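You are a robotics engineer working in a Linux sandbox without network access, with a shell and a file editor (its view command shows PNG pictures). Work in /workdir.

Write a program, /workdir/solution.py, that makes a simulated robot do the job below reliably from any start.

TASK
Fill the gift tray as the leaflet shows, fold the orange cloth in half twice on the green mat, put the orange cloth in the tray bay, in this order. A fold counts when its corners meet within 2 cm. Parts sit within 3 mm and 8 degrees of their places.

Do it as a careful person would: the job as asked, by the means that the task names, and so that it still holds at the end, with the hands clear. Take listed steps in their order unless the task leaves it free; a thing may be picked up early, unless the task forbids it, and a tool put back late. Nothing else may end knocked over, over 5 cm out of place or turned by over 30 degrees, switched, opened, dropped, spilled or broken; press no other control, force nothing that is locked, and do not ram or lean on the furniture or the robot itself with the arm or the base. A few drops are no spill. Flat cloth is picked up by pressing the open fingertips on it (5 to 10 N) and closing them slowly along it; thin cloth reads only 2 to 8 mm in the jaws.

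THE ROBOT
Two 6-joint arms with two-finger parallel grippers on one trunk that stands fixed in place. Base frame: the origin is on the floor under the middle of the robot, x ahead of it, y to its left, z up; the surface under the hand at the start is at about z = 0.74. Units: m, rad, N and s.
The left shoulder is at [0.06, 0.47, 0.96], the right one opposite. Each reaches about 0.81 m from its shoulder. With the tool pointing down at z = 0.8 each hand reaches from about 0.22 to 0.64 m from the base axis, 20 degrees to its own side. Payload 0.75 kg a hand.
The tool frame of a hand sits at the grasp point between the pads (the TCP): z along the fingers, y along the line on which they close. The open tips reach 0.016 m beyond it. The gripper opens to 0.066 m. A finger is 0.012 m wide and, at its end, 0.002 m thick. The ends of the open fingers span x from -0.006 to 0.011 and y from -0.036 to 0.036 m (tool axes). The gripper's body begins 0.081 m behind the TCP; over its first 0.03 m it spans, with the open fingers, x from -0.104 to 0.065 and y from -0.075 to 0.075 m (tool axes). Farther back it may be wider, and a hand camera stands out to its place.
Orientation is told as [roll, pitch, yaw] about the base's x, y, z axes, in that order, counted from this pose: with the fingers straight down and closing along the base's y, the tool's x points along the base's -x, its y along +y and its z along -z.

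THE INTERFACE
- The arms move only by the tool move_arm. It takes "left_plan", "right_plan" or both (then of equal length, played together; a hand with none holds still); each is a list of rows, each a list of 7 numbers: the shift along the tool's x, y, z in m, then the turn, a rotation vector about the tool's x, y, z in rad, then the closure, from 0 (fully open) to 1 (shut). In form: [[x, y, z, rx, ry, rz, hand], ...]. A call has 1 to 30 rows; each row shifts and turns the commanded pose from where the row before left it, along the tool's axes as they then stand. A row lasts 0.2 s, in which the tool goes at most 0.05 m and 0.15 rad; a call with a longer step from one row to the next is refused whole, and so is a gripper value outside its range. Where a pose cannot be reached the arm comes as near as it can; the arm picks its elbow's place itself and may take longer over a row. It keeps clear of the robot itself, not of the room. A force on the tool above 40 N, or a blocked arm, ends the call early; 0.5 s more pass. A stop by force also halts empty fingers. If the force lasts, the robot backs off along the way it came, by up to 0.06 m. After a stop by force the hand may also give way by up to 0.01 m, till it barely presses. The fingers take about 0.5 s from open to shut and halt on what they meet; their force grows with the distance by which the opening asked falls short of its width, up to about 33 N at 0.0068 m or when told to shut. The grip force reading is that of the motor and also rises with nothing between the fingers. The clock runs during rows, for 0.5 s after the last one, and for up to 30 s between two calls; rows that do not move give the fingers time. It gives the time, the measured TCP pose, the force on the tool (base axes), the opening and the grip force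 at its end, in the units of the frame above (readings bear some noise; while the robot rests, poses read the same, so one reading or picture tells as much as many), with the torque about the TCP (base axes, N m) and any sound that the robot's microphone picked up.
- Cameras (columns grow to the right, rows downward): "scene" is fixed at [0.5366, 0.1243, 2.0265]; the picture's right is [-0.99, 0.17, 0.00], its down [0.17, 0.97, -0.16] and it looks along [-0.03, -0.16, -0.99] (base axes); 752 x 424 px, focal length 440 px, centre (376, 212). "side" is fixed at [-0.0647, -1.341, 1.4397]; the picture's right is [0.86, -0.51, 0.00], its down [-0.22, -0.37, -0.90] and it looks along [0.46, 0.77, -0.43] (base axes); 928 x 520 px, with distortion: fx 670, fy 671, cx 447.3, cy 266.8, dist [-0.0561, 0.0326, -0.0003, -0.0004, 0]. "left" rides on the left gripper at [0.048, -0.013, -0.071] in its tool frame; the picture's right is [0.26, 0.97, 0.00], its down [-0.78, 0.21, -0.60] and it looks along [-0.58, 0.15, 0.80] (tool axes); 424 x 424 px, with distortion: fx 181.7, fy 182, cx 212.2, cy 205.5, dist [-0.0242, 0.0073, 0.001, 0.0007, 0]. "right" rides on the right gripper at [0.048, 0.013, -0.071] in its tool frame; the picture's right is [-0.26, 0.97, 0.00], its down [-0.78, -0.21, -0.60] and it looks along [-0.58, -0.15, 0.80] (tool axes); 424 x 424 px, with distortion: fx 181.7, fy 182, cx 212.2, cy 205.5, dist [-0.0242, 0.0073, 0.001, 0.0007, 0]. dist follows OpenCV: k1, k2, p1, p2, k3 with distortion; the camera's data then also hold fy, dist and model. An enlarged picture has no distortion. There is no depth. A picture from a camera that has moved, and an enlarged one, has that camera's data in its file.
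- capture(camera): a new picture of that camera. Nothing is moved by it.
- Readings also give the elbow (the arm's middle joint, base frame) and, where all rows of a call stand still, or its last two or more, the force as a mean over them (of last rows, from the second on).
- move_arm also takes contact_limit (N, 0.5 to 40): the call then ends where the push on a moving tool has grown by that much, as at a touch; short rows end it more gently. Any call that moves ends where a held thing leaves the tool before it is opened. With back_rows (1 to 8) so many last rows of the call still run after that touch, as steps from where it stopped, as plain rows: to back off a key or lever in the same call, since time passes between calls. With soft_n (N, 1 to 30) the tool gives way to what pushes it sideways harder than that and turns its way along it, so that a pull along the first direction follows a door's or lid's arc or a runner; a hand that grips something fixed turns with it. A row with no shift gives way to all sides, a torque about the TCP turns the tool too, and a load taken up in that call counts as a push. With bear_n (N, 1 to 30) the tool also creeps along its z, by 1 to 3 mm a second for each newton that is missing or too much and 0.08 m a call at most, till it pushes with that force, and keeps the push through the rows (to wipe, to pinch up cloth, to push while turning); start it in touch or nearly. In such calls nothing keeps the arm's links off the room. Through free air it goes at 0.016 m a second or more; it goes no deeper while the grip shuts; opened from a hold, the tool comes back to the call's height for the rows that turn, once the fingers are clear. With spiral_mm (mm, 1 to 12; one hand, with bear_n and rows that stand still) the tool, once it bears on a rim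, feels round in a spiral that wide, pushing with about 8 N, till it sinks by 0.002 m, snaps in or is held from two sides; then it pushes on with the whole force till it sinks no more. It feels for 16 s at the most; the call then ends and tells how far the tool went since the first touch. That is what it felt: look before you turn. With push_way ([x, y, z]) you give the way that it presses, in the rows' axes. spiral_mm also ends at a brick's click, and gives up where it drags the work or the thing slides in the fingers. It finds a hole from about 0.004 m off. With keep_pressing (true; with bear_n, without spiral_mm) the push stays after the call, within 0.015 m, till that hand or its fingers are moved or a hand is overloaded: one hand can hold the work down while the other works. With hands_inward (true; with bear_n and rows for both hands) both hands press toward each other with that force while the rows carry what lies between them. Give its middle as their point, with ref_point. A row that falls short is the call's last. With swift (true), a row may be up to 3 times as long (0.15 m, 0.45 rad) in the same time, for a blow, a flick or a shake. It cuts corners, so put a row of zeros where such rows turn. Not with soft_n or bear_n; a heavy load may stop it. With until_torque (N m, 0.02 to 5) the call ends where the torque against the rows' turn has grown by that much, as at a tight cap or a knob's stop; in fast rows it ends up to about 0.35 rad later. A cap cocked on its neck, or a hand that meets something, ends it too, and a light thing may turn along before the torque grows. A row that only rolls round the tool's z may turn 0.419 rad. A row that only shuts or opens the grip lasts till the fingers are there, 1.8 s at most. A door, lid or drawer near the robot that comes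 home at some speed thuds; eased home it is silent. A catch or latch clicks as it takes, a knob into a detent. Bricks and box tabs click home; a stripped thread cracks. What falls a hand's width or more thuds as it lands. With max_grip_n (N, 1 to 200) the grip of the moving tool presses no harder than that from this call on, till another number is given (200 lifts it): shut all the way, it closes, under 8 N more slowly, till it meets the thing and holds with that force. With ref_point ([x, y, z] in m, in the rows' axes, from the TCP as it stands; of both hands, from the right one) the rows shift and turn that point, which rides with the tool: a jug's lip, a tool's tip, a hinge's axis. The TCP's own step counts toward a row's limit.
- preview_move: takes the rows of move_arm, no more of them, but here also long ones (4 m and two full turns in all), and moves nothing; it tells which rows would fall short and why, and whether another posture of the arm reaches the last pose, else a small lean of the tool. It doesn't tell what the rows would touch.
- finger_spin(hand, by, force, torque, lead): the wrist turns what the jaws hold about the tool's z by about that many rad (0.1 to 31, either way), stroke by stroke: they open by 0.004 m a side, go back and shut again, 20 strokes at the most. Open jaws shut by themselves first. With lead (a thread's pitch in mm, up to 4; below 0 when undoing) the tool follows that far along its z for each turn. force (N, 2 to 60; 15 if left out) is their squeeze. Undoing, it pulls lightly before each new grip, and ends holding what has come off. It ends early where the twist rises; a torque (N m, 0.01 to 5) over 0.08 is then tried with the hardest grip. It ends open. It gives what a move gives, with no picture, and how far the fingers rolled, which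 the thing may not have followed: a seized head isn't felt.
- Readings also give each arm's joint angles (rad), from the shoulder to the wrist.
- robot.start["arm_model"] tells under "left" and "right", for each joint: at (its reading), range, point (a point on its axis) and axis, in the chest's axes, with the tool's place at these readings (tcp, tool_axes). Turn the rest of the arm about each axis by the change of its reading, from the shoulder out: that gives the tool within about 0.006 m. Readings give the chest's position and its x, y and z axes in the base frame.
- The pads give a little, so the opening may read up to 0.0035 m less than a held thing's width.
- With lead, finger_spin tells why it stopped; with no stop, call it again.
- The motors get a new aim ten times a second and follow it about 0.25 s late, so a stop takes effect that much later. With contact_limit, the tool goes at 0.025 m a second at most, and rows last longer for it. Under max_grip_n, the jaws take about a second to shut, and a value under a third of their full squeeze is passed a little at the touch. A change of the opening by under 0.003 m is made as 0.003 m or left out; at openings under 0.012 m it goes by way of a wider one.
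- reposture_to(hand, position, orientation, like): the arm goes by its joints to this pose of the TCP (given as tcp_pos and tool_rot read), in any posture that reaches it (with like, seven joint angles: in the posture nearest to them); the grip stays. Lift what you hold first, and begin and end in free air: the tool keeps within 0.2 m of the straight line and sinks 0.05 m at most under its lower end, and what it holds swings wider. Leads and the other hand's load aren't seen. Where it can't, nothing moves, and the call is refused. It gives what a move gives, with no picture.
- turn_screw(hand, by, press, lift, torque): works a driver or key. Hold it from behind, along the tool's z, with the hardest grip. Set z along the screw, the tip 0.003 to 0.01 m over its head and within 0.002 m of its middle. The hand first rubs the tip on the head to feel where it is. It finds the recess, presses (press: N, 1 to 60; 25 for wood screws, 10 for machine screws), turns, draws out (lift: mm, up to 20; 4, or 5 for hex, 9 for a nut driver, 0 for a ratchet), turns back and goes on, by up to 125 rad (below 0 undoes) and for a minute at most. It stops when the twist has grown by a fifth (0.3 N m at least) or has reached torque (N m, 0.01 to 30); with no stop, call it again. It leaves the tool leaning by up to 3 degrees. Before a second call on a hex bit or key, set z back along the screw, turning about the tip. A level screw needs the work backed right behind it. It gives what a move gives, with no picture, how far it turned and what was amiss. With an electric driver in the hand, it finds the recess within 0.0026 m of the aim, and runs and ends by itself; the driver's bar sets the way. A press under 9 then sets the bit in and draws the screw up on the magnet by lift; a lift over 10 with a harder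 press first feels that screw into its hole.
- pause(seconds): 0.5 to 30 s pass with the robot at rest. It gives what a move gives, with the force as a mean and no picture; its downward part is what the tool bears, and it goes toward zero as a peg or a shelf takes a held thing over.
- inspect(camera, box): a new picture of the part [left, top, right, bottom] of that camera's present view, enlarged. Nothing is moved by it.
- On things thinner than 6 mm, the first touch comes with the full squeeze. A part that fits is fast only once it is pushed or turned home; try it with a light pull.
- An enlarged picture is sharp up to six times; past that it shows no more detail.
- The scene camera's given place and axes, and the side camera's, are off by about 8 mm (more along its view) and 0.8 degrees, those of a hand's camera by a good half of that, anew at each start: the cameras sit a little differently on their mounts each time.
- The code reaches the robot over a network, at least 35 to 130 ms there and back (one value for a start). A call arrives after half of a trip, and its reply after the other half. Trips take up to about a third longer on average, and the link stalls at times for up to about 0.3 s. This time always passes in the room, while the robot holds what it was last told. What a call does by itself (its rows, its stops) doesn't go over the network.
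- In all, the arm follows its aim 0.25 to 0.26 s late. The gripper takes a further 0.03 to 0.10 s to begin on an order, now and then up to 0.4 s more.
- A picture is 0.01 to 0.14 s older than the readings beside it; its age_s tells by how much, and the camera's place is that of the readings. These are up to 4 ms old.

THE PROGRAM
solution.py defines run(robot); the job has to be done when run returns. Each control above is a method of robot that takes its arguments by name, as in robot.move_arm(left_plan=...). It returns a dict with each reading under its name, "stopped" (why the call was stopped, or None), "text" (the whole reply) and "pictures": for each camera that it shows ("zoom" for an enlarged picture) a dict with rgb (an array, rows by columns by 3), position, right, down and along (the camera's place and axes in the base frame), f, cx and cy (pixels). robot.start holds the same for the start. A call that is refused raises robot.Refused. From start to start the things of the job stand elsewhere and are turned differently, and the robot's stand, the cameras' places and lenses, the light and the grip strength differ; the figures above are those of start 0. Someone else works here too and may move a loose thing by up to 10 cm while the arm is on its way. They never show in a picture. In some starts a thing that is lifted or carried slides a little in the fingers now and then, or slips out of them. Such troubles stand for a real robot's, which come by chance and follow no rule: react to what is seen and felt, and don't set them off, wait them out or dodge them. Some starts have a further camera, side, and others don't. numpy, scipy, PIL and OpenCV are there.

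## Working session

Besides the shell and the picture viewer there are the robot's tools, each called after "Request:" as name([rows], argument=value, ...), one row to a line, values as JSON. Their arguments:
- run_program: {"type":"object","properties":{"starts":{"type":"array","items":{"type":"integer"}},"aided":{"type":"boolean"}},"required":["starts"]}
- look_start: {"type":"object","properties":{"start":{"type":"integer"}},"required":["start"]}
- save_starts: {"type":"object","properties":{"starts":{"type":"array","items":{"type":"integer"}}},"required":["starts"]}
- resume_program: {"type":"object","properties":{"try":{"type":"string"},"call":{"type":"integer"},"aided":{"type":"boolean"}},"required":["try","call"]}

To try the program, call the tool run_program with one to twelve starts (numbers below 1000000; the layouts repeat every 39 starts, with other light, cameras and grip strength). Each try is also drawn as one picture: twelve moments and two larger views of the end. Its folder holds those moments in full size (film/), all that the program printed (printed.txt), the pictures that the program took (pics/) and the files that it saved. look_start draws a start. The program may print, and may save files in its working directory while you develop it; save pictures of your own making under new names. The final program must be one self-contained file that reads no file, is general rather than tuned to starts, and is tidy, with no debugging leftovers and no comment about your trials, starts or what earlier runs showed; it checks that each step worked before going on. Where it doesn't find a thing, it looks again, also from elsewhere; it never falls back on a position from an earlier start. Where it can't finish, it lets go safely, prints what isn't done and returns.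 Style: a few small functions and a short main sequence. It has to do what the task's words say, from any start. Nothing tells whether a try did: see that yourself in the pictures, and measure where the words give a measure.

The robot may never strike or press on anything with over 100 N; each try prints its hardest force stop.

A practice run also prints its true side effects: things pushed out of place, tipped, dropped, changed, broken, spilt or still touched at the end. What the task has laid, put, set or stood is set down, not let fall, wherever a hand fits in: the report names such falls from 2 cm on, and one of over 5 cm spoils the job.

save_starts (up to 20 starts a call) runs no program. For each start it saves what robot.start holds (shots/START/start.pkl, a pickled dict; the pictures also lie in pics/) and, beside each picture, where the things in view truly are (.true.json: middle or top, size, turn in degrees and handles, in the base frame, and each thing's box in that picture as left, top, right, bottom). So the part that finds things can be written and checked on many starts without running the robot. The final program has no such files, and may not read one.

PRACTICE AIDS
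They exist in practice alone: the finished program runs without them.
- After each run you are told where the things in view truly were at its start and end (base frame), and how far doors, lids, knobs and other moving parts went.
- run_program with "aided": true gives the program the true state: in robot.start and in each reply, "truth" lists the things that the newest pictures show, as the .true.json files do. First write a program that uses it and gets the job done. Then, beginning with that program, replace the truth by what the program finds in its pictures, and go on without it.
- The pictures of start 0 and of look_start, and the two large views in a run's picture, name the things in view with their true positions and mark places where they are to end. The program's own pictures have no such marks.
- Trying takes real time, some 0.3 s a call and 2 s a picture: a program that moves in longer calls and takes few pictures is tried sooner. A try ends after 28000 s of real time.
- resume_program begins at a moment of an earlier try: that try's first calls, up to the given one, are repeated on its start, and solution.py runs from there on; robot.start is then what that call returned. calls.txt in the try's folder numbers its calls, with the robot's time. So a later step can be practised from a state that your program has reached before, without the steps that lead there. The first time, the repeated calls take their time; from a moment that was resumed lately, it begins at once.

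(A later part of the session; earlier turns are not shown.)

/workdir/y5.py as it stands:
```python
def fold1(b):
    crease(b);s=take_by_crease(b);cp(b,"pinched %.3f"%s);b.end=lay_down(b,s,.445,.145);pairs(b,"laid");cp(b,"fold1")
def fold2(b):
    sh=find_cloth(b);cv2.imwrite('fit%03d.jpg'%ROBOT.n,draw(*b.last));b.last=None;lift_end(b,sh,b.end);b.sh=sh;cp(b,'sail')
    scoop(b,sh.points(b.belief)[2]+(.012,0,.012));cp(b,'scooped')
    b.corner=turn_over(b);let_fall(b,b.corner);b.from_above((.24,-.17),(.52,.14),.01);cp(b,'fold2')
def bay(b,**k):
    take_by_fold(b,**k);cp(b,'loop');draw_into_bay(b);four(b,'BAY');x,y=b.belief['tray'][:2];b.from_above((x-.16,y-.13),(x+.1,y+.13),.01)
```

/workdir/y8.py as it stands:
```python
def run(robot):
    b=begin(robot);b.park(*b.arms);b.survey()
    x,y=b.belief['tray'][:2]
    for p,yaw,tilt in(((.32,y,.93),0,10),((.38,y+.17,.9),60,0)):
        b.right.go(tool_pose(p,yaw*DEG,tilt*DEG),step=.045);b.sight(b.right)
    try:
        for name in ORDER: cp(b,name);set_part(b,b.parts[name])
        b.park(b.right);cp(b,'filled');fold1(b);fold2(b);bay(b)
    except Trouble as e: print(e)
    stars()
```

```bash
cd /workdir; cat src/f_cloth.py; cat src/y5.py; cat src/y8.py; cat src/dbg.py
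```

```text
# ---------------------------------------------------------------- seeing the cloth

# Corners and edge middles, from the near left corner round by the right: the edge middles are odd.
RING = np.array([(-1, 1), (-1, 0), (-1, -1), (0, -1), (1, -1), (1, 0), (1, 1), (0, 1)])


def cloth_from_above(bench, low=(0.15, -0.25), high=(0.8, 0.55)):
    """An overhead view, and the points where it shows the cloth on the mat."""
    view, chart = bench.from_above(low, high, 0.002)
    free = bench.on_mat(chart.points, 0.005) & (bench.beyond_tray(chart.points) > 0.015)
    points = chart.largest(is_warm(chart.rgb) & free, 0.03, 0.01)
    if len(points) < 2000:
        raise Trouble("the cloth was not found on the mat")
    return view, points


def trace(bench, view, sheet, search=1.0):
    fit = Fit(bench.belief, view, bench.overhead, [*sheet.hems, bench.tray, bench.mat], [bench.tray], search)
    fit.keep()
    bench.last = view, fit


def find_cloth(bench):
    view, points = cloth_from_above(bench)
    x, y, yaw, *half = rectangle_round(points)
    sheet = Sheet(bench.belief, (x, y, yaw), RING * half, [0.004, 0.004, 0.02], 0.006)
    trace(bench, view, sheet)
    return sheet


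def frame(sheet, belief):
    """The middle of the sheet's corners, its yaw, and its axes ahead and to the left."""
    corners = sheet.points(belief)[::len(sheet.hems) // 4]
    ahead = unit(corners[2:].sum(0) - corners[:2].sum(0))
    return corners.mean(0), np.arctan2(ahead[1], ahead[0]), ahead, np.cross(UP, ahead)


# ---------------------------------------------------------------- handling the cloth

def leaning(point, yaw=0.0, ahead=0.0, left=0.0):
    """The tool's pose with the fingertips at point, turned by yaw, then pointing ahead and to the left by degrees."""
    lean = pose(point, (left * DEG, 0, 0)) @ pose(rotvec=(0, -ahead * DEG, 0))
    return lean @ tool_pose((0, 0, 0), yaw * DEG) @ inv(TIP)


def reaching(arm, point, yaw, heading=None, ahead=0.0):
    """The pose nearest to this one in which the arm reaches point, by leaning along heading or from the shoulder."""
    heading = np.arctan2(*(point - arm.shoulder)[1::-1]) if heading is None else heading
    for tilt in np.arange(50) * DEG:
        T = pose(point, tilt * np.array([np.sin(heading), -np.cos(heading), 0])) @ leaning((0, 0, 0), yaw / DEG, ahead)
        if arm.stretch(T) < 0.58:
            break
    return T


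def raised(goals, height):
    return {arm: shifted(goal, UP * height) for arm, goal in goals.items()}


def has_cloth(*arms):
    return all(0.0007 < arm.opening < 0.009 for arm in arms)


def hover(bench, goals, sheet, opening):
    """Brings the hands over the poses that goals() gives and looks at the sheet from there."""
    together(raised(goals(), 0.09), closure=1 - opening / JAWS, step=0.04)
    for arm in goals():
        bench.sight(arm, sheet.hems)


def press_and_close(goals, opening, force, rows):
    together(raised(goals, 0.012), step=0.015)
    together(raised(goals, 0.002), step=0.004)
    play({arm: arm.still([arm.closure] * 3) for arm in goals}, bear_n=force)
    work_jaws(goals, opening, rows, bear_n=force)


def crease(bench):
    """Gathers a crease across the middle of the cloth, so that both hands can take it by its ends."""
    arm, sheet = bench.left, find_cloth(bench)

    def middle():
        centre, yaw, _, left = frame(sheet, bench.belief)
        return {arm: reaching(arm, centre + 0.02 * left, yaw - 90 * DEG, yaw - 90 * DEG)}

    arm.go(tool_pose(frame(sheet, bench.belief)[0] + (-0.1, 0.17, 0.2), -30 * DEG), step=0.045)
    bench.sight(arm, sheet.hems)
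    hover(bench, middle, sheet, 0.05)
    log('flat', *[mm(d[:2]) for d in sheet.points(bench.belief)[::2] - corners()])
    press_and_close(middle(), 0.008, 4, 6)
    together(raised(middle(), 0.012), step=0.005)
    work_jaws([arm], 0.03, 2)
    bench.park(arm)


def take_by_crease(bench):
    """Pinches the middles of the left and right edges. Gives how much cloth lies between the hands."""
    sheet = find_cloth(bench)
    cv2.imwrite('fit%03d.jpg' % ROBOT.n, draw(*bench.last))

    def ends():
        points, (_, yaw, ahead, left) = sheet.points(bench.belief), frame(sheet, bench.belief)
        goals = {}
        for arm, sign, i in ((bench.left, 1, 7), (bench.right, -1, 3)):
            between_corners = (points[i - 1] + points[(i + 1) % 8]) / 2
            point = points[i] + ahead * (ahead @ (between_corners - points[i])) - sign * 0.022 * left
            goals[arm] = reaching(arm, point, yaw - sign * 90 * DEG, yaw - sign * 90 * DEG)
        return goals

    hover(bench, ends, sheet, 0.042)
    log('creased', *[mm(d[:2]) for d in sheet.points(bench.belief)[::2] - corners()])
    press_and_close(ends(), 0, 2, 8)
    if max(arm.opening for arm in bench.arms) > 0.006:
        work_jaws(bench.arms, 0, 4, bear_n=2)
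    points, left = sheet.points(bench.belief), frame(sheet, bench.belief)[3]
    return CLOTH - (points[7] - bench.left.tip()) @ left - (bench.right.tip() - points[3]) @ left


def lay_down(bench, span, x, y):
    """Lifts the cloth by its crease and lays it down doubled, with the crease at x on its far side."""
    way = bench.left.tip() - bench.right.tip()
    start, yaw = (bench.left.tip() + bench.right.tip()) / 2, np.arctan2(-way[0], way[1])

    def hands(centre, height, ahead=0.0, yaw=0.0):
        half = (span / 2 - 0.002) * np.array([-np.sin(yaw), np.cos(yaw), 0])
        return {arm: reaching(arm, np.r_[centre[:2], TABLE + height] + sign * half, yaw - sign * 90 * DEG, None, ahead)
                for arm, sign in zip(bench.arms, (1, -1))}

    back = np.array([x - LAYING[-1][0], y, 0])
    together(hands(start, 0.06, 0, yaw), hands((start + back) / 2, 0.19, 0, yaw), hands(back, 0.19, -20), step=0.02)
    together(*[hands(back + (s, 0, 0), height, ahead) for s, height, ahead in LAYING], step=0.012)
    end = bench.right.tip()
    work_jaws(bench.arms, 0.02, 2)
    bench.park(*bench.arms)
    return end


LAYING = [(0, 0.146, -20), (0.03, 0.13, -20), (0.075, 0.113, -20), (0.125, 0.085, -15), (0.175, 0.035, -10),
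          (0.205, 0.006, 0)]


def gather(arm, jaws, opening, height):
    """Comes down open and shuts while the hand moves so that one finger stays put. jaws gives the hand's poses."""
    above = jaws(opening, 0.02)
    arm.follow(between(arm.true(), above, 0.015) + between(above, jaws(opening, height), 0.004))
    openings = np.r_[np.linspace(opening, 0, 12)[1:], 0, 0]
    arm.follow([jaws(width, height) for width in openings], 1 - openings / JAWS)
    return has_cloth(arm)


def lift_end(bench, sheet, end):
    """The left hand takes the right end of the crease and lifts it, so that a finger fits under the near corner."""
    arm, end = bench.left, np.r_[end[:2], TABLE] + (-0.002, -0.005, 0)

    def jaws(opening, height):
        return leaning(end + UP * height, 90, -8, -26) @ pose((0, -opening / 2, 0))

    arm.go(leaning(end + (0, 0.1, 0.1), 0, 0, -10), step=0.045)
    hover(bench, lambda: {arm: jaws(0.04, 0)}, sheet, 0.04)
    arm.feel_table(shifted(jaws(0.04, 0), (0.04, 0.06, 0)))
    for height in (0.009, 0.006, 0.003):
        arm.go(jaws(0.04, 0.04), 1 - 0.04 / JAWS, step=0.015)
        if gather(arm, jaws, 0.04, height):
            arm.go(leaning(end + (-0.012, 0.01, 0.09), 90, 0, -22), step=0.012)
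            return
        log('* end missed', arm.opening, mm(arm.tip()), arm.force)
        work_jaws([arm], 0.02, 1)
    raise Trouble("the end of the doubled cloth could not be taken")


def outmost(bench, guess, way):
    """The cloth's corner that points this way, as the right hand's camera shows it on the level of guess, or None."""
    arm = bench.right
    chart = Chart(arm.look(), arm.pose(bench.belief), guess - 0.07, guess + 0.07, 0.001, guess[2])
    points = chart.largest(is_warm(chart.rgb), 0.003)
    if len(points) > 300:
        corner = points[np.argmax(points @ way)]
        if chart.seen[np.linalg.norm(chart.points - corner, axis=-1) < 0.005].all():
            return corner


def scoop(bench, corner, opening=0.05):
    """The right hand slides one finger under the lifted corner and takes both layers."""
    arm, rays = bench.right, []

    def low_finger(x, y, height, opening=opening):
        return leaning((corner[0] + x, corner[1] + y, TABLE + height), 90, 46) @ pose((0, -opening / 2, 0))

    arm.go(leaning((0.3, -0.25, 0.92), 45, 25, -5), 1 - opening / JAWS, step=0.045)
    for place, step in (((-0.04, -0.03, 0.06), 0.04), ((-0.035, 0.03, 0.03), 0.015)):
        arm.go(low_finger(*place), step=step)
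        bench.sight(arm)
        point = outmost(bench, corner, (-1, -1, 0))
        if point is None:
            raise Trouble("the lifted corner of the cloth was not seen")
        way = arm.pose(bench.belief)[:3, 3] - point
        rays.append((point, way / way[2]))
    (p, u), (q, v) = rays
    corner = (p + q + (u + v) * ((q - p) @ (u - v)) / ((u - v) @ (u - v) + 0.04)) / 2
    C = corners() + UP * TABLE; log('* tri', mm(corner - C[1]), 'C2', mm(C[2] - C[1]), 'z', mm(C[1:3, 2] - TABLE))
    arm.go(low_finger(-0.025, 0.02, 0.004), step=0.006)
    arm.go(low_finger(0.023, 0.02, 0.004), step=0.008)
    shares = np.r_[np.linspace(0.1, 1, 10), 1, 1]
    arm.follow([low_finger(0.023 + 0.003 * t, 0.02, 0.004 + 0.016 * t, opening * (1 - t)) for t in shares],
               1 - opening * (1 - shares) / JAWS)
    ear(bench, 'shut')


# Steps of the turn: how far short of the lower corner and how high the hands are, the right hand's yaw and lean
# ahead, and the left hand's yaw, lean ahead and lean to the left.
TURNING = [(0.16, 0.115, 215, 48, 10, 5, -42), (0.11, 0.07, 248, 45, 40, 0, -34), (0.06, 0.04, 266, 45, 70, 0, -28),
           (0.03, 0.026, 268, 45, 88, 0, -26)]


def turn_over(bench, dx=0.02):
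    """Both hands draw the right end up and back, then pull it low over the rest till the corners meet."""
    left, right = bench.arms
    span, (x, y, _) = np.linalg.norm(left.tip() - right.tip()), right.tip()
    log('* span %.3f' % span)

    def hands(x, y, height, yaw, ahead, *lean, rise=0.0, more=0.015):
        far = np.sqrt((span + more) ** 2 - rise ** 2)
        return {right: leaning((x, y, TABLE + height), yaw, ahead),
                left: leaning((x + far, y, TABLE + height + rise), *lean)}

    together(hands((x + 0.31) / 2, y - 0.015, 0.07, 115, 50, 65, 0, -35, rise=0.03, more=0.005),
             hands(0.31, (y - 0.135) / 2, 0.12, 150, 50, 30, 0, -42, rise=0.01, more=0.01),
             hands(0.305, -0.135, 0.155, 185, 50, 0, 12, -45), step=0.012)
    bench.robot.pause(seconds=1)
    ear(bench, 'hung'); side([right.tip() + (.06, 0, -.04)], .1)
    corner = np.array([0.315, 0.075, TABLE + 0.002])
    for back, *rest in TURNING:
        seen = outmost(bench, corner, (-1, 1, 0))
        corner = corner if seen is None else seen
        C = corners(); log('* C3', mm(C[3][:2]), mm(C[0] - C[3]), 'seen', seen is not None and mm((seen - C[3])[:2]))
        together(hands(corner[0] + dx, corner[1] - back, *rest), step=0.012)
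    cp(bench, 'turned')
    return corner


def let_fall(bench, corner, dx=0.02, short=0.014):
    """The left hand lets go; the right one lays its corner on the lower one and draws back."""
    left, right = bench.arms
    left.go(shifted(left.true(), (0, 0.015, -0.008)), step=0.008)
    work_jaws([left], 0.016, 1)
    far = left.tip(); side([far - (.04, 0, .01)], .09)
    together(*[{left: leaning(np.r_[far[:2], TABLE] + shift, 90, 0, -26)} for shift in
               ((0, 0, 0.06), (0, -0.045, 0.06), (0, -0.045, 0.02))], step=0.015); side([far - (.04, 0, .01)], .09)
    together(*[{left: leaning(np.r_[far[:2], TABLE] + shift, 90, 0, -26)} for shift in
               ((0, -0.01, 0.013), (0, 0.035, 0.013), (0, 0.035, 0.06))], step=0.008)
    bench.park(left)
    seen = outmost(bench, corner, (-1, 1, 0))
    corner = corner if seen is None else seen
    C = corners(); log('* C3', mm(C[3][:2]), mm(C[0] - C[3]), 'seen', seen is not None and mm((seen - C[3])[:2]))
    point = corner + (dx, -short, 0.016)
    right.go(leaning(point, 268, 45), step=0.006)
    ear(bench, 'laid'); side([right.tip() + (.06, 0, -.02)], .09); t = right.tip()
    work_jaws([right], 0.016, 1)
    right.go(shifted(right.true(), (-0.035, 0, 0.004)), step=0.01)
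    together(*[{right: leaning(point + shift, yaw, ahead)} for shift, yaw, ahead in
               (((-0.01, 0, 0.14), 230, 20), ((0, -0.1, 0.2), 160, 10), ((-0.03, -0.2, 0.2), 90, 10))], step=0.04)
    bench.park(right)
    C = four(bench, 'FOLD2'); log('* fell', mm((C[1] - t)[:2]), mm((C[2] - t)[:2]))


def take_by_fold(bench, along=0.73, inside=0.035, opening=0.05, height=-0.002):
    """The right hand pins the cloth behind its last fold and gathers the fold against that finger."""
    arm, sheet = bench.right, find_cloth(bench)
    cv2.imwrite('fit%03d.jpg' % ROBOT.n, draw(*bench.last)); bench.last = None
    points = sheet.points(bench.belief)
    fold = np.r_[points[2, 0] + along * (points[4, 0] - points[2, 0]), points[3, 1:]]

    def jaws(opening, height):
        return leaning(fold + (0, inside - opening / 2, height), 0, 10)

    arm.go(jaws(opening, 0.1), 1 - opening / JAWS, step=0.04)
    bench.sight(arm)
    gather(arm, jaws, opening, height)
    four(bench, 'shut')


def draw_into_bay(bench, height=0.038):
    """Draws the folded cloth over the tray's rim and lets go of it in the bay."""
    arm, start = bench.right, bench.right.tip()
    x, y, _ = carry(bench.where(bench.tray), (BAY_X + 0.045, TRAY_Y, 0))
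    way = [(start[0], start[1] - 0.01, height), (x, y + 0.01, height), (x, y - 0.09, height), (x, y - 0.15, 0.02),
           (x, y - 0.185, 0.011)]
    together(*[{arm: leaning(UP * TABLE + point, 0, 10)} for point in way], step=0.012)
    four(bench, 'drag')
    work_jaws([arm], 0.024, 1)
    arm.go(shifted(arm.true(), UP * 0.05), step=0.01)
    bench.park(arm)cat: src/y5.py: No such file or directory
cat: src/y8.py: No such file or directory
cat: src/dbg.py: No such file or directory
```

```bash
cd /workdir; cat y5.py; echo ------; cat y8.py; echo ------; cat dbg.py; echo -----; cat src/d_bench.py
```

```text
def fold1(b):
    crease(b);s=take_by_crease(b);cp(b,"pinched %.3f"%s);b.end=lay_down(b,s,.445,.145);pairs(b,"laid");cp(b,"fold1")
def fold2(b):
    sh=find_cloth(b);cv2.imwrite('fit%03d.jpg'%ROBOT.n,draw(*b.last));b.last=None;lift_end(b,sh,b.end);b.sh=sh;cp(b,'sail')
    scoop(b,sh.points(b.belief)[2]+(.012,0,.012));cp(b,'scooped')
    b.corner=turn_over(b);let_fall(b,b.corner);b.from_above((.24,-.17),(.52,.14),.01);cp(b,'fold2')
def bay(b,**k):
    take_by_fold(b,**k);cp(b,'loop');draw_into_bay(b);four(b,'BAY');x,y=b.belief['tray'][:2];b.from_above((x-.16,y-.13),(x+.1,y+.13),.01)
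------
def run(robot):
    b=begin(robot);b.park(*b.arms);b.survey()
    x,y=b.belief['tray'][:2]
    for p,yaw,tilt in(((.32,y,.93),0,10),((.38,y+.17,.9),60,0)):
        b.right.go(tool_pose(p,yaw*DEG,tilt*DEG),step=.045);b.sight(b.right)
    try:
        for name in ORDER: cp(b,name);set_part(b,b.parts[name])
        b.park(b.right);cp(b,'filled');fold1(b);fold2(b);bay(b)
    except Trouble as e: print(e)
    stars()
------


import pickle,time
np.set_printoptions(suppress=True,linewidth=200)
NAMES={'incense stand':'stand','blue powder jar':'blue jar','brass bell':'bell','green powder jar':'green jar','brass candlestick':'candlestick','white candle':'candle','stubby incense stick':'stick'}
def draw(view,fit,scale=1):
    im=cv2.resize(view.rgb[:,:,::-1],None,fx=scale,fy=scale,interpolation=cv2.INTER_CUBIC)
    ok=getattr(fit,'on_edge',np.zeros(len(fit.outline.pixels),bool))
    for u,o in zip(fit.outline.pixels,ok): cv2.circle(im,tuple(((u*scale-.5)*16).astype(int)),12,(255,255,0) if o else (255,0,255),-1,cv2.LINE_AA,4)
    return im
class Counted:
    def __init__(s,robot,start=None,n=0): s._r=robot;s.start=start or robot.start;s.n=n;s.Refused=robot.Refused;s.truth={t['name']:t for t in robot.start.get('truth',[])}
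    def __getattr__(s,k):
        if k.startswith('__'): raise AttributeError(k)
        f=getattr(s._r,k)
        def g(**kw):
            s.n+=1;r=f(**kw);s.truth.update({t['name']:t for t in r.get('truth',[])})
            if r.get('stopped'): log('STOP',r['stopped'][:70],mm(r['left_tcp_pos']),mm(r['right_tcp_pos']))
            if k=='move_arm' and not r.get('stopped') and any(w in r['text'] for w in('short','could not','reach')): log('STOP? ',' | '.join(l for l in r['text'].split('\n') if any(w in l for w in('short','could not','reach')))[:330])
            return r
        return g
    def __getstate__(s): return dict(n=s.n)
    def __setstate__(s,d): s.__dict__.update(d)
LOG=open('log.txt','w');ROBOT=None
def log(*a): print(ROBOT.n,*a,file=LOG,flush=True)
def nm(b): return 'h%d'%b.index if hasattr(b,'index') else getattr(b,'name',None) or (b.keys[0] if b.keys else 'fing')
_sight=Bench.sight
def sight(s,arm,*a,**k):
    before=arm.true();out=_sight(s,arm,*a,**k);v,F=s.last;d=six(inv(before)@arm.true());s.last=None
    cv2.imwrite('fit%03d.jpg'%ROBOT.n,draw(v,F,1.5))
    log('sight',arm.side[0],' '.join('%s%.1f(%d)'%(nm(b)[:7],F.support[b],F.counts[b]) for b in F.support if F.counts[b]),'d',(d[:3]*1e3).round(1),(d[3:]/DEG).round(1),'tip',(arm.tip()*1e3).round(1),'AMISS '+str([nm(b) for b in out]) if out else '')
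    return out
Bench.sight=sight
def cp(bench,tag=''):
    """state for a resumed try"""
    import copy
    first=bench.overhead.first;slim=copy.copy(first);slim.rgb=slim.smooth=None;bench.overhead.first=slim
    reps=[a.__dict__.pop('reply',None) for a in bench.arms]
    import io
    class P(pickle.Pickler):
        def persistent_id(s,o): return o.__name__ if isinstance(o,type) and o.__name__ in globals() and globals()[o.__name__] is o and o.__module__==Bench.__module__ else None
        def reducer_override(s,o):
            if type(o).__module__==Bench.__module__ and not isinstance(o,type):
                return (type(o).__new__ if False else __import__('copyreg')._reconstructor,(type(o),dict if isinstance(o,dict) else object,{} if isinstance(o,dict) else None),dict(n=o.n) if isinstance(o,Counted) else o.__dict__,None,iter(o.items()) if isinstance(o,dict) else None)
            return NotImplemented
    with open('cp_%d.pkl'%ROBOT.n,'wb') as f: P(f).dump(bench)
    bench.overhead.first=first;log('checkpoint',tag)
    for a,r in zip(bench.arms,reps): a.reply=r
def begin(robot):
    global ROBOT
    if 'CP' not in globals():
        ROBOT=Counted(robot);return Bench(ROBOT)
    import base64,zlib,io
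    class U(pickle.Unpickler):
        def persistent_load(s,k): return globals()[k]
    bench=U(io.BytesIO(zlib.decompress(base64.b64decode(CP)))).load();ROBOT=bench.robot
    ROBOT.__init__(robot,n=ROBOT.n);return bench

def corners(tag='',fresh=True):
    if fresh: ROBOT.truth.update({t['name']:t for t in ROBOT._r.capture(camera='scene').get('truth',[])});ROBOT.n+=1
    return np.array(ROBOT.truth['orange cloth']['own_corners'])-UP*TABLE if 'orange cloth' in ROBOT.truth else np.zeros((4,3))
def mm(v): return '(%s)'%','.join('%d'%x for x in np.round(np.asarray(v)*1e3))
def pairs(b,tag):
    C=corners();log('*',tag,'right',mm((C[1]+C[2])/2),mm(C[1]-C[2]),'left',mm((C[0]+C[3])/2),mm(C[0]-C[3]),'w',[a.opening for a in b.arms]);return C
def four(b,tag):
    C=corners();log('*',tag,'C3',mm(C[3]),*[mm(C[i]-C[3]) for i in(0,1,2)],'max %d'%(1e3*max(np.linalg.norm(p-q) for p in C for q in C)),'open',ROBOT.truth.get('orange cloth',{}).get('lies_open'),'w',[a.opening for a in b.arms]);return C
def side(P,r):
    global SIDE
    if 'SIDE' not in globals():
        try: SIDE=View(ROBOT.capture(camera='side')['pictures']['side'])
        except Exception: SIDE=None
    if SIDE: ROBOT.inspect(camera='side',box=[int(x) for x in box_round(SIDE,SIDE.stated,np.array(P)+r*np.array([(1,1,0),(1,-1,0),(-1,1,0),(-1,-1,0),(0,0,.7)]))])
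def stars():
    LOG.flush();print(''.join(l[:(340 if 'STOP?' in l else 150)].rstrip()+'\n' for l in open('log.txt') if 'STOP' in l or 'again' in l or '*' in l or 'WRIST' in l),end='')
_rows=Arm.rows
def rows_checked(a,path,closures):
    q=a.q;low=9;far=0
    for T in path: q=a.solve(T,q);low=min(low,q[4]);far=max(far,a.stretch(T))
    if low<15*DEG or abs(q[[3,5]]).max()>165*DEG or far>REACH+.012: log('WRIST',a.side,round(low/DEG),round(far,3),np.round(q/DEG))
    return _rows(a,path,closures)
Arm.rows=rows_checked

RN={v:k for k,v in NAMES.items()}
def true_off(b,part,base=None):
    T=ROBOT.truth
    if RN[part.name] not in T: return ''
    t=T[RN[part.name]];tr=T['red-lined gift tray'];w=part.name if part.name in WELLS else SOCKETS[part.name][0]
    home=carry(pose(tr['centre'],UP*(tr['yaw']+90)*DEG),(WELL_X,WELLS[w][0],0))
    z=t['foot_top_z'][0]-TABLE-WELL_FLOOR-(0 if part.name in WELLS else SOCKETS[part.name][1])
    return 'T%s%d'%(mm(np.r_[(np.array(t['centre'])-home)[:2],z]),t['tilt'])
def tray_state(b):
    corners();log('*','tray',*[n[:5]+true_off(b,p)[1:] for n,p in b.parts.items()])

def ear(b,tag):
    C=corners()+UP*TABLE;t=b.right.tip();log('*',tag,'tip',mm(t-UP*TABLE),'C1',mm(C[1]-t),'C2',mm(C[2]-t),'C3',mm(C[3][:2]),'C0',mm(C[0]-C[3]),[a.opening for a in b.arms])
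-----


# ---------------------------------------------------------------- the table and all that is on it

PARKED = {"left": tool_pose((0.25, 0.45, 1.0), -30 * DEG), "right": tool_pose((0.24, -0.62, 1.0))}
ON_TABLE = [0.05, 0.05, 1e-4, 1e-3, 1e-3]


class Trouble(Exception):
    """A step that could not be done."""


class Bench:
    """The robot, what it believes, and its ways of looking."""

    def __init__(self, robot):
        self.robot, self.belief = robot, Belief()
        self.left, self.right = self.arms = [Arm(robot, self.belief, side) for side in ("left", "right")]
        self.overhead = Overhead(robot, self.belief)
        self.tray, self.mat = Tray(), Oblong("mat", PALE, 0)
        self.parts = {name: Part(name) for name in PROFILES}
        self.leaflet, self.doubted = None, set()
        for arm in self.arms:
            Fit(self.belief, View(robot.start["pictures"][arm.side]), arm, [arm.fingers]).keep()

    def where(self, body):
        return body.pose(self.belief)

    def known(self):
        return [part for part in self.parts.values() if part.seat is not None]

    def on_mat(self, points, margin):
        x, y, yaw, *half = self.belief["mat"]
        return (abs(carry(inv(pose((x, y, 0), UP * yaw)), points)[..., :2]) < np.array(half) - margin).all(-1)

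    def beyond_tray(self, points):
        """How far the points lie outside the tray, seen from straight above."""
        return (abs(carry(inv(self.where(self.tray)), points)[..., :2]) - (TRAY_X, TRAY_Y)).max(-1)

    def park(self, *arms):
        together({arm: shifted(arm.true(), UP * max(TABLE + 0.17 - arm.tip()[2], 0)) for arm in arms},
                 {arm: PARKED[arm.side] for arm in arms}, step=0.045)

    def from_above(self, low, high, step, level=TABLE):
        """An enlarged overhead view of this stretch of the table, and its chart."""
        camera = self.overhead.pose(self.belief)
        corners = [(x, y, level) for x in (low[0], high[0]) for y in (low[1], high[1])]
        view = self.overhead.look(box_round(self.overhead.first, camera, corners))
        return view, Chart(view, camera, low, high, step, level)

    def survey(self):
        """Finds the tray, the mat, the leaflet and the loose parts from above."""
        view = self.overhead.look()
        chart = Chart(view, self.overhead.pose(self.belief), (0.15, -0.85), (1.0, 0.85), 0.004)
        lining = chart.largest(is_crimson(chart.rgb), 0.036, 0.012)
        green = chart.largest(is_green(chart.rgb) | is_vivid(chart.rgb), 0.02, 0.012)
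        if min(len(lining), len(green)) < 200:
            raise Trouble("the tray and the mat were not found")
        if "mat" not in self.belief:
            alike = chart.cleaned(is_green(chart.rgb) & (np.linalg.norm(chart.tints(), axis=-1) < 0.15), 0.028)
            green = np.vstack([green, chart.points[alike > 0]])
            self.belief.reset("mat", rectangle_round(green), [0.05, 0.05, 0.1, 0.02, 0.02])
        if "tray" not in self.belief or Fit(self.belief, view, self.overhead, [self.tray]).support[self.tray] < 0.45:
            self.belief.reset("tray", rectangle_round(lining)[:3], [0.05, 0.05, 0.1])
        Fit(self.belief, view, self.overhead, [self.tray, self.mat], [self.tray], search=0).keep()
        self.find_leaflet(chart)
        if any(part.carrier is None for part in self.parts.values()):
            y = self.belief["tray"][1]
            self.find_parts(self.overhead, *self.from_above((0.19, y - 0.15), (0.75, y + 0.42), 0.0015))

    def find_leaflet(self, chart):
        """Notes the near edge of the leaflet's foot as x for each y."""
        pale = (np.linalg.norm(chart.tints() - TINTS["candle"], axis=-1) < 0.3) & self.on_mat(chart.points, 0.015)
        card = chart.largest(pale & (chart.points[..., 0] > self.belief["tray"][0] + 0.18), 0.02, 0.03)
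        ys = np.arange(-0.9, 0.9, 0.01)
        self.leaflet = ys, np.array([card[abs(card[:, 1] - y) < 0.03, 0].min(initial=1.0) for y in ys])

    def find_parts(self, camera, view, chart):
        loose = [part for part in self.parts.values() if part.carrier is None]
        found = spot_parts(chart, loose, [self.where(p)[:3, 3] for p in self.known() if p.carrier is not None])
        for part in loose:
            part.seat = None
        for part, point in found.items():
            in_bay = (abs(carry(inv(self.where(self.tray)), point)[:2] - (BAY_X, 0)) < TRAY_Y).all()
            part.put(self.belief, None, pose(point + UP * FLOOR * in_bay), ON_TABLE)
        bodies = self.known() + [self.tray]
        Fit(self.belief, view, camera, bodies + [self.mat], bodies, search=0).keep()

    def sight(self, arm, hems=()):
        """Looks through the hand's camera and refines all that it sees. Gives the bodies that are not as believed."""
        view = arm.look()
        solid = [self.tray, arm.fingers] + self.known()
        bodies = [*solid, *hems, self.mat]
        fit = Fit(self.belief, view, arm, bodies, solid)
        amiss = [b for b in bodies if fit.counts[b] > 15 and fit.support[b] < 0.35 and b not in (self.mat, arm.fingers)]
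        if amiss:
            fit = Fit(self.belief, view, arm, [b for b in bodies if b not in amiss], solid)
        fit.keep()
        self.last = view, fit
        return amiss
```

```bash
cd /workdir; cat src/e_parts.py; cat src/c_chart.py; cat lg.sh; cat sp.py; cat fs.py
```

```text
# ---------------------------------------------------------------- picking and placing

# How far above each part's foot the fingertips take it, and its width there.
GRIPS = {"stand": (0.019, 0.026), "blue jar": (0.020, 0.036), "green jar": (0.020, 0.036), "bell": (0.056, 0.0134),
         "candlestick": (0.031, 0.026), "candle": (0.025, 0.020), "stick": (0.018, 0.012)}
PLATFORM_X = 0.176
IN_HAND = np.array([0.0015, 0.0007, 0.0015, 1 * DEG, 2 * DEG])
IN_PLACE = np.array([0.001, 0.001, 0.001, 1 * DEG, 1 * DEG])
ORDER = ["stand", "blue jar", "candlestick", "green jar", "bell", "stick", "candle"]


def hand_points(opening):
    """Points on the fingers, the gripper's body and the camera, in the tool's frame."""
    levels = [-0.081, -0.045, -0.028, -0.015, 0.017]
    points = [(x, side * (opening / 2 + y), z) for z in np.linspace(-0.081, 0.017, 15) for side in (-1, 1)
              for x in np.linspace(np.interp(z, levels, [-0.026, -0.023, -0.017, -0.0125, -0.004]),
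                                   np.interp(z, levels, [0.026, 0.025, 0.019, 0.015, 0.01]), 3)
              for y in np.linspace(0, np.interp(z, levels, [0.042, 0.042, 0.031, 0.015, 0.002]), 3)]
    points += [(x, y, -0.081) for x in np.linspace(-0.104, 0.065, 11) for y in np.linspace(-0.075, 0.075, 10)]
    points += [(-0.13, y, z) for y in (-0.04, 0, 0.04) for z in (-0.11, -0.16)]
    points += [(x, y, -0.06) for x in (0.035, 0.055, 0.07) for y in (-0.035, 0, 0.035)]
    return np.array(points)


def clearance(bench, points, spared=()):
    """How far the points are from the robot's platform, the leaflet, the tray and the parts."""
    x, y, height = (points - UP * TABLE).T
    gaps = [x - PLATFORM_X + 0.01, (np.interp(y, *bench.leaflet) + 0.5 * height - x) * 0.9 - 0.005]
    if bench.tray not in spared:
        gaps.append(np.maximum(bench.beyond_tray(points), (height - RIM) * 2))
    for part in bench.known():
        if part not in spared:
            way = points - bench.where(part)[:3, 3]
            widest = np.maximum.accumulate(part.radii[::-1])[::-1]
            out = np.hypot(way[:, 0], way[:, 1]) - np.interp(way[:, 2], part.heights, widest)
            gaps.append(np.where(way[:, 2] > part.height, np.hypot(np.maximum(out, 0), way[:, 2] - part.height), out))
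    return np.min(gaps)


def ease(bench, T, opening, spared):
    """How well the right hand can work at this pose: room round it, less what strains the arm. Under 0 is bad."""
    arm = bench.right
    q = arm.solve(T, arm.comfortable(T))
    strain = max(arm.stretch(shifted(T, UP * 0.04)) - 0.57, 0) + max(25 * DEG - q[4], 0) * 0.05
    strain += max(abs(q[5]) - 155 * DEG, 0) * 0.05 + np.linalg.norm((arm.forward(q)[0] - T)[:3, 3])
    return min(clearance(bench, carry(T, hand_points(opening)), spared), 0.014) - strain * 0.7


def home_of(bench, part):
    """What the part goes into, its seat there, and how deep the hole is."""
    if part.name in WELLS:
        return bench.tray, pose((WELL_X, WELLS[part.name][0], WELL_FLOOR)), RIM - WELL_FLOOR
    name, height = SOCKETS[part.name]
    return bench.parts[name], pose(UP * height), bench.parts[name].height - height


def placing_yaw(bench, part, tilt):
    """The best way to face when setting the part in its place, and its merit."""
    holder, seat, _ = home_of(bench, part)
    (height, width), foot = GRIPS[part.name], (bench.where(holder) @ seat)[:3, 3]
    inward = -np.sign(foot[1] - bench.belief["tray"][1])
    merits = {yaw: ease(bench, tip_pose(foot + UP * height, yaw, tilt), width + 0.01, (part, holder))
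              + 0.001 * inward * np.sin(yaw) for yaw in np.arange(-105, 106, 15) * DEG}
    return max(merits.items(), key=lambda item: item[1])


def plan_grasp(bench, part):
    """The yaw and tilt with the most room for the fingers, both at the part and at its place."""
    height, width = GRIPS[part.name]
    point, merits = bench.where(part)[:3, 3] + UP * height, {}
    for tilt in np.array([0, -10, 10, 18, 26, 34]) * DEG:
        later, there = placing_yaw(bench, part, tilt)
        for yaw in np.arange(-120, 151, 15) * DEG:
            here = ease(bench, tip_pose(point, yaw, tilt), width + 0.016, (part,))
            merits[yaw, tilt] = min(here, there) + 0.3 * (here + there) - 0.006 * abs(tilt) - 0.0004 * abs(yaw - later)
    return max(merits, key=merits.get)


def travel(bench, goal, part=None, closure=None):
    """Takes the right hand up, across and down to goal. A held part goes no higher than it needs to."""
    arm, start = bench.right, bench.right.true()
    points = hand_points(JAWS if part is None else arm.opening)
    if part is not None:
        points = np.vstack([points, carry(inv(start) @ bench.where(part), circle(part.radius, 0, 12))])
    for level in TABLE + np.arange(0.11 if part is None else 0.04, 0.2, 0.01):
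        a, b = (shifted(T, UP * max(level - (T @ TIP)[2, 3], 0)) for T in (start, goal))
        if min(clearance(bench, carry(T, points), (part,)) for T in between(a, b, 0.015)[1:] or [b]) > 0.014:
            break
    return arm.follow(between(start, a, 0.02) + between(a, b, 0.04) + between(b, goal, 0.02), closure)


def all_is_well(bench, part):
    """Looks through the right hand's camera. Tells whether the part, the tray and what is loose are as believed."""
    amiss = bench.sight(bench.right)
    if part in amiss and part.carrier is bench.right.fingers and holds(bench.right, part):
        bench.belief.loosen(part.name, IN_HAND * (2, 1, 4, 1, 5))
        amiss = bench.sight(bench.right)
    neighbours = {body for body in amiss if body is not bench.tray and body.carrier is None} - bench.doubted
    bench.doubted |= neighbours
    return not (neighbours or part in amiss or bench.tray in amiss)


def holds(arm, part):
    return 0.008 < arm.opening < 2 * part.radius + 0.002


def home_in(bench, part, goal, within, tries=4):
    """Looks and corrects till the fingertips are over the pose that goal() gives."""
    for left in range(tries, -1, -1):
        if not all_is_well(bench, part):
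            return False
        if not left or np.linalg.norm((bench.right.tip() - (goal() @ TIP)[:3, 3])[:2]) < within:
            return True
        bench.right.come_down(goal())


def pick(bench, part):
    """Takes the part from the table. Tells whether it is in the fingers."""
    arm, (height, width) = bench.right, GRIPS[part.name]
    yaw, tilt = plan_grasp(bench, part)

    def above(level):
        return tip_pose(bench.where(part)[:3, 3] + UP * level, yaw, tilt)

    travel(bench, above(part.height + 0.05), closure=1 - (width + 0.016) / JAWS)
    if not all_is_well(bench, part):
        return False
    arm.go(above(part.height + 0.005), step=0.015)
    if not home_in(bench, part, lambda: above(part.height + 0.005), 0.002):
        return False
    arm.go(above(height), step=0.008)
    if not home_in(bench, part, lambda: above(height), 0.0016, 3):
        return False
    work_jaws([arm], width - 0.004, 5)
    work_jaws([arm], 0, 2)
    if abs(arm.opening - width) > 0.0045:
        work_jaws([arm], width + 0.016)
        return False
    seat = inv(arm.true()) @ pose(bench.where(part)[:3, 3], UP * yaw)
    seat[1, 3] = 0
    part.put(bench.belief, arm.fingers, seat, IN_HAND)
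    return True


def misplacement(bench, part):
    """How far the part's foot is beside its place, how far above it, and by how much the part leans."""
    holder, seat, _ = home_of(bench, part)
    T = inv(bench.where(holder) @ seat) @ bench.where(part)
    return np.hypot(*T[:2, 3]), T[2, 3], np.hypot(*T[:2, 2])


def lower(bench, part, above):
    """Lowers the part in short steps for as long as it follows. Tells whether it stands on the bottom."""
    before = np.inf
    while True:
        bench.belief.loosen(part.name, IN_HAND / 2)
        seen = all_is_well(bench, part)
        beside, height, lean = misplacement(bench, part)
        log("down", part.name, np.round([beside / MM, height / MM, lean / DEG], 1), bench.right.force, true_off(bench, part))
        if not seen or beside > 0.0028 or lean > 6 * DEG:
            return False
        if height < 0.002 or height > before - 0.001:
            return height < 0.004
        before = height
        bench.right.follow([above(max(height - step, -0.001)) for step in (0.003, 0.006, 0.006)])


def place(bench, part):
    """Sets the held part into its place. Tells whether it was let go there."""
    arm, (holder, seat, depth) = bench.right, home_of(bench, part)
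    yaw, _ = placing_yaw(bench, part, stance(arm.true())[4])

    def above(level):
        foot = (bench.where(holder) @ seat)[:3, 3] + UP * level
        return pose(foot, UP * yaw) @ inv(bench.where(part)) @ arm.true()

    travel(bench, above(depth + 0.025), part)
    for _ in range(6):
        bench.belief.loosen(part.name, IN_HAND)
        if not (holds(arm, part) and all_is_well(bench, part)):
            return False
        arm.come_down(above(depth + 0.005))
        if not (home_in(bench, part, lambda: above(depth + 0.005), 0.0012) and holds(arm, part)):
            return False
        log("over", part.name, np.round(np.array(misplacement(bench, part)) / (MM, MM, DEG), 1), true_off(bench, part))
        arm.come_down(above(depth - 0.003))
        if lower(bench, part, above):
            work_jaws([arm], GRIPS[part.name][1] + 0.011, 4)
            part.put(bench.belief, holder, seat, IN_PLACE)
            arm.go(shifted(arm.true(), UP * (part.height - GRIPS[part.name][0] + 0.02)), step=0.01)
            return True
        log("miss*", part.name)
        arm.go(shifted(arm.true(), UP * (depth + 0.02 - misplacement(bench, part)[1])), step=0.01)
    return False


def set_part(bench, part):
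    """Gets one part into its place, looking afresh whenever something is not as believed."""
    arm = bench.right
    for _ in range(7):
        if part.seat is not None and (part.carrier is arm.fingers or pick(bench, part)) and place(bench, part):
            if part not in bench.sight(arm):
                return
        log("again", part.name, arm.opening)
        if part.carrier is not arm.fingers or not holds(arm, part):
            part.carrier = None
        bench.park(arm)
        bench.survey()
    raise Trouble(f"the {part.name} is not in its place")


def fill_tray(bench):
    for name in ORDER:
        set_part(bench, bench.parts[name])


# ---------------------------------------------------------------- finding things by their colours

TINTS = {"stand": (0.68, 0.12), "blue jar": (0.0, 1.0), "bell": (0.63, -0.68), "green jar": (-0.4, -0.3),
         "candlestick": (0.72, -0.68), "candle": (0.5, 0.27), "stick": (0.68, -0.1)}


class Chart:
    """A view laid out flat on a level: rows run along x, columns along y."""

    def __init__(self, view, camera, low, high, step, level=TABLE):
        x, y = np.meshgrid(np.arange(low[0], high[0], step), np.arange(low[1], high[1], step), indexing="ij")
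        self.step, self.eye, self.points = step, camera[:3, 3], np.dstack([x, y, np.full(x.shape, level)])
        pixels = view.project(carry(inv(camera), self.points))
        self.seen = view.shows(pixels)
        self.rgb = view.colours(pixels) * self.seen[..., None]

    def cleaned(self, mask, narrowest, gaps=0.0):
        """The mask with small gaps closed and narrow strips left out."""
        mask = mask.astype(np.uint8)
        for kind, width in ((cv2.MORPH_CLOSE, gaps), (cv2.MORPH_OPEN, narrowest)):
            mask = cv2.morphologyEx(mask, kind, np.ones((int(width / self.step) | 1,) * 2))
        return mask

    def largest(self, mask, narrowest, gaps=0.0):
        """The points of the cleaned mask's largest patch."""
        count, labels, stats, _ = cv2.connectedComponentsWithStats(self.cleaned(mask, narrowest, gaps))
        return self.points[labels == 1 + stats[1:, 4].argmax()] if count > 1 else np.zeros((0, 3))

    def tints(self):
        """The logs of red to green and of blue to green, counted from those of the mat."""
        logs = np.log(self.rgb + 8)
        tints = logs[..., ::2] - logs[..., 1:2]
        return (tints - np.median(tints[is_green(self.rgb)], 0)) * self.seen[..., None]

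    def likeness(self, part, tile=40):
        """For each point, how much the picture looks as if the part stood there (up to 1)."""
        tints, reach = self.tints(), int(0.07 / self.step)
        own = np.exp(-((tints - TINTS[part.name]) ** 2).sum(-1) / 0.25)
        own *= np.clip(np.linalg.norm(tints, axis=-1) / 0.15 - 0.7, 0, 1)
        out, own = np.zeros(own.shape), np.pad(own, reach).astype(np.float32)
        grid = np.moveaxis(np.mgrid[-reach:reach + 1, -reach:reach + 1], 0, -1) * self.step
        for i, j in np.ndindex(*np.ceil(np.array(out.shape) / tile).astype(int)):
            rows, columns = slice(i * tile, (i + 1) * tile), slice(j * tile, (j + 1) * tile)
            window = own[i * tile:(i + 1) * tile + 2 * reach, j * tile:(j + 1) * tile + 2 * reach]
            if window[reach // 2:-reach // 2, reach // 2:-reach // 2].max() > 0.5:
                away = self.points[rows, columns].mean((0, 1)) - self.eye
                gap = np.full(grid.shape[:2], 1.0)
                for z in part.levels[::2]:
                    grown = away[2] / (away[2] + z)
                    radius = np.interp(z, part.heights, part.radii) * grown
                    gap = np.minimum(gap, np.hypot(*np.moveaxis(grid - away[:2] * (grown - 1), -1, 0)) - radius)
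                inside, ring = gap < 0, (gap > MM) & (gap < 4.5 * MM)
                shape = (inside / inside.sum() - ring / ring.sum()).astype(np.float32)
                out[rows, columns] = cv2.matchTemplate(window, shape, cv2.TM_CCORR)
        return out


def is_green(rgb):
    return (rgb[..., 1] > 1.25 * rgb[..., 0] + 3) & (rgb[..., 1] > 1.05 * rgb[..., 2])


def is_crimson(rgb):
    return (rgb[..., 0] > 1.7 * rgb[..., 1] + 8) & (rgb[..., 2] > 0.75 * rgb[..., 1])


def is_vivid(rgb):
    return rgb[..., 0] > 2 * rgb[..., 1:].min(-1) + 8


def is_warm(rgb):
    return (rgb[..., 0] > 0.97 * rgb[..., 1]) & (rgb[..., 0] > 1.25 * rgb[..., 2] + 28)


def rectangle_round(points):
    """x, y, yaw and half sides of the smallest rectangle round the points, with the yaw nearest to 0."""
    centre, sides, degrees = cv2.minAreaRect((points[:, :2] / MM).astype(np.float32))
    quarters = round(degrees / 90)
    return np.r_[np.array(centre) * MM, (degrees - 90 * quarters) * DEG, np.roll(sides, quarters) * MM / 2]


def spot_parts(chart, parts, taken):
    """Where the parts stand in a chart: the clearest spots, shared out so that all fit best."""
    points = chart.points.reshape(-1, 3)
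    maps = np.array([chart.likeness(part).ravel() for part in parts])
    for point in taken:
        maps[:, np.linalg.norm((points - point)[:, :2], axis=1) < 0.024] = 0
    scores, places = [], []
    for _ in range(len(parts) + 3):
        away = np.linalg.norm(points - points[maps.max(0).argmax()], axis=1)
        scores.append(maps[:, away < 0.012].max(1))
        places.append(points[away < 0.012][maps[:, away < 0.012].argmax(1)])
        maps[:, away < 0.022] = 0
    spots, owners = linear_sum_assignment(np.square(scores), maximize=True)
    return {parts[j]: places[i][j] for i, j in zip(spots, owners) if scores[i][j] > 0.45}
#!/bin/bash
# lg.sh START|- FROM TO
d=$(ls -d runs/*_start${1/-/*} | tail -1); awk -v a=$2 -v b=$3 '$1>=a && $1<=b' $d/log.txt | cut -c1-${4:-220}
import sys
from tools_sheet import *
run=sys.argv[1];h=int(sys.argv[2]);cols=int(sys.argv[3]);pat=sys.argv[4];sel=sys.argv[5] if len(sys.argv)>5 else ':'
if run=='-': run=sorted(glob.glob('runs/*'))[-1][5:8]
fs=[]
for d in sorted(glob.glob(f'runs/{run}*')):
    z=sorted(f for p in pat.split('+') for f in glob.glob(d+f'/pics/*{p}.png')+glob.glob(d+f'/{p}*.png'))
    fs+=[z[i] for i in eval(sel) if -len(z)<=i<len(z)] if ',' in sel else eval('z[%s]'%sel)
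ims=[]
for f in fs:
    i=cv2.imread(f);k=min(h/i.shape[0],1.45*h/i.shape[1]);ims.append(cv2.resize(i,None,fx=k,fy=k,interpolation=cv2.INTER_AREA))
sheet(ims,cols,'tmp/a.png',1,labels=[f[14:].replace('/pics','').replace('.png','') for f in fs]);print(len(fs))
import sys
from tools_sheet import *
# fs.py START|- HEIGHT COLS n n n ... (fit pictures; p12 = pics/012_*)
d=sorted(glob.glob('runs/*_start'+sys.argv[1].replace('-','*')) if '_' not in sys.argv[1] else glob.glob('runs/'+sys.argv[1]))[-1];h=int(sys.argv[2]);fs=[]
for a in sys.argv[4:]:
    if ':' in a:
        lo,hi=map(int,a.split(':'));fs+=[f for f in sorted(glob.glob(d+'/*.jpg'),key=lambda f:f[-7:]) if lo<=int(f[-7:-4])<=hi]
    elif a[0]=='p': fs+=glob.glob(d+'/pics/%03d_*.png'%int(a[1:]))
    elif a[0]=='z': fs+=[sorted(glob.glob(d+'/pics/*zoom.png'))[int(a[1:])]]
    else: fs+=glob.glob(d+'/*%03d.jpg'%int(a))
ims=[]
for f in fs:
    i=cv2.imread(f);k=min(h/i.shape[0],1.45*h/i.shape[1]);ims.append(cv2.resize(i,None,fx=k,fy=k,interpolation=cv2.INTER_AREA))
sheet(ims,int(sys.argv[3]),'tmp/a.png',1,labels=[f.split('/')[-1][:-4] for f in fs])
```

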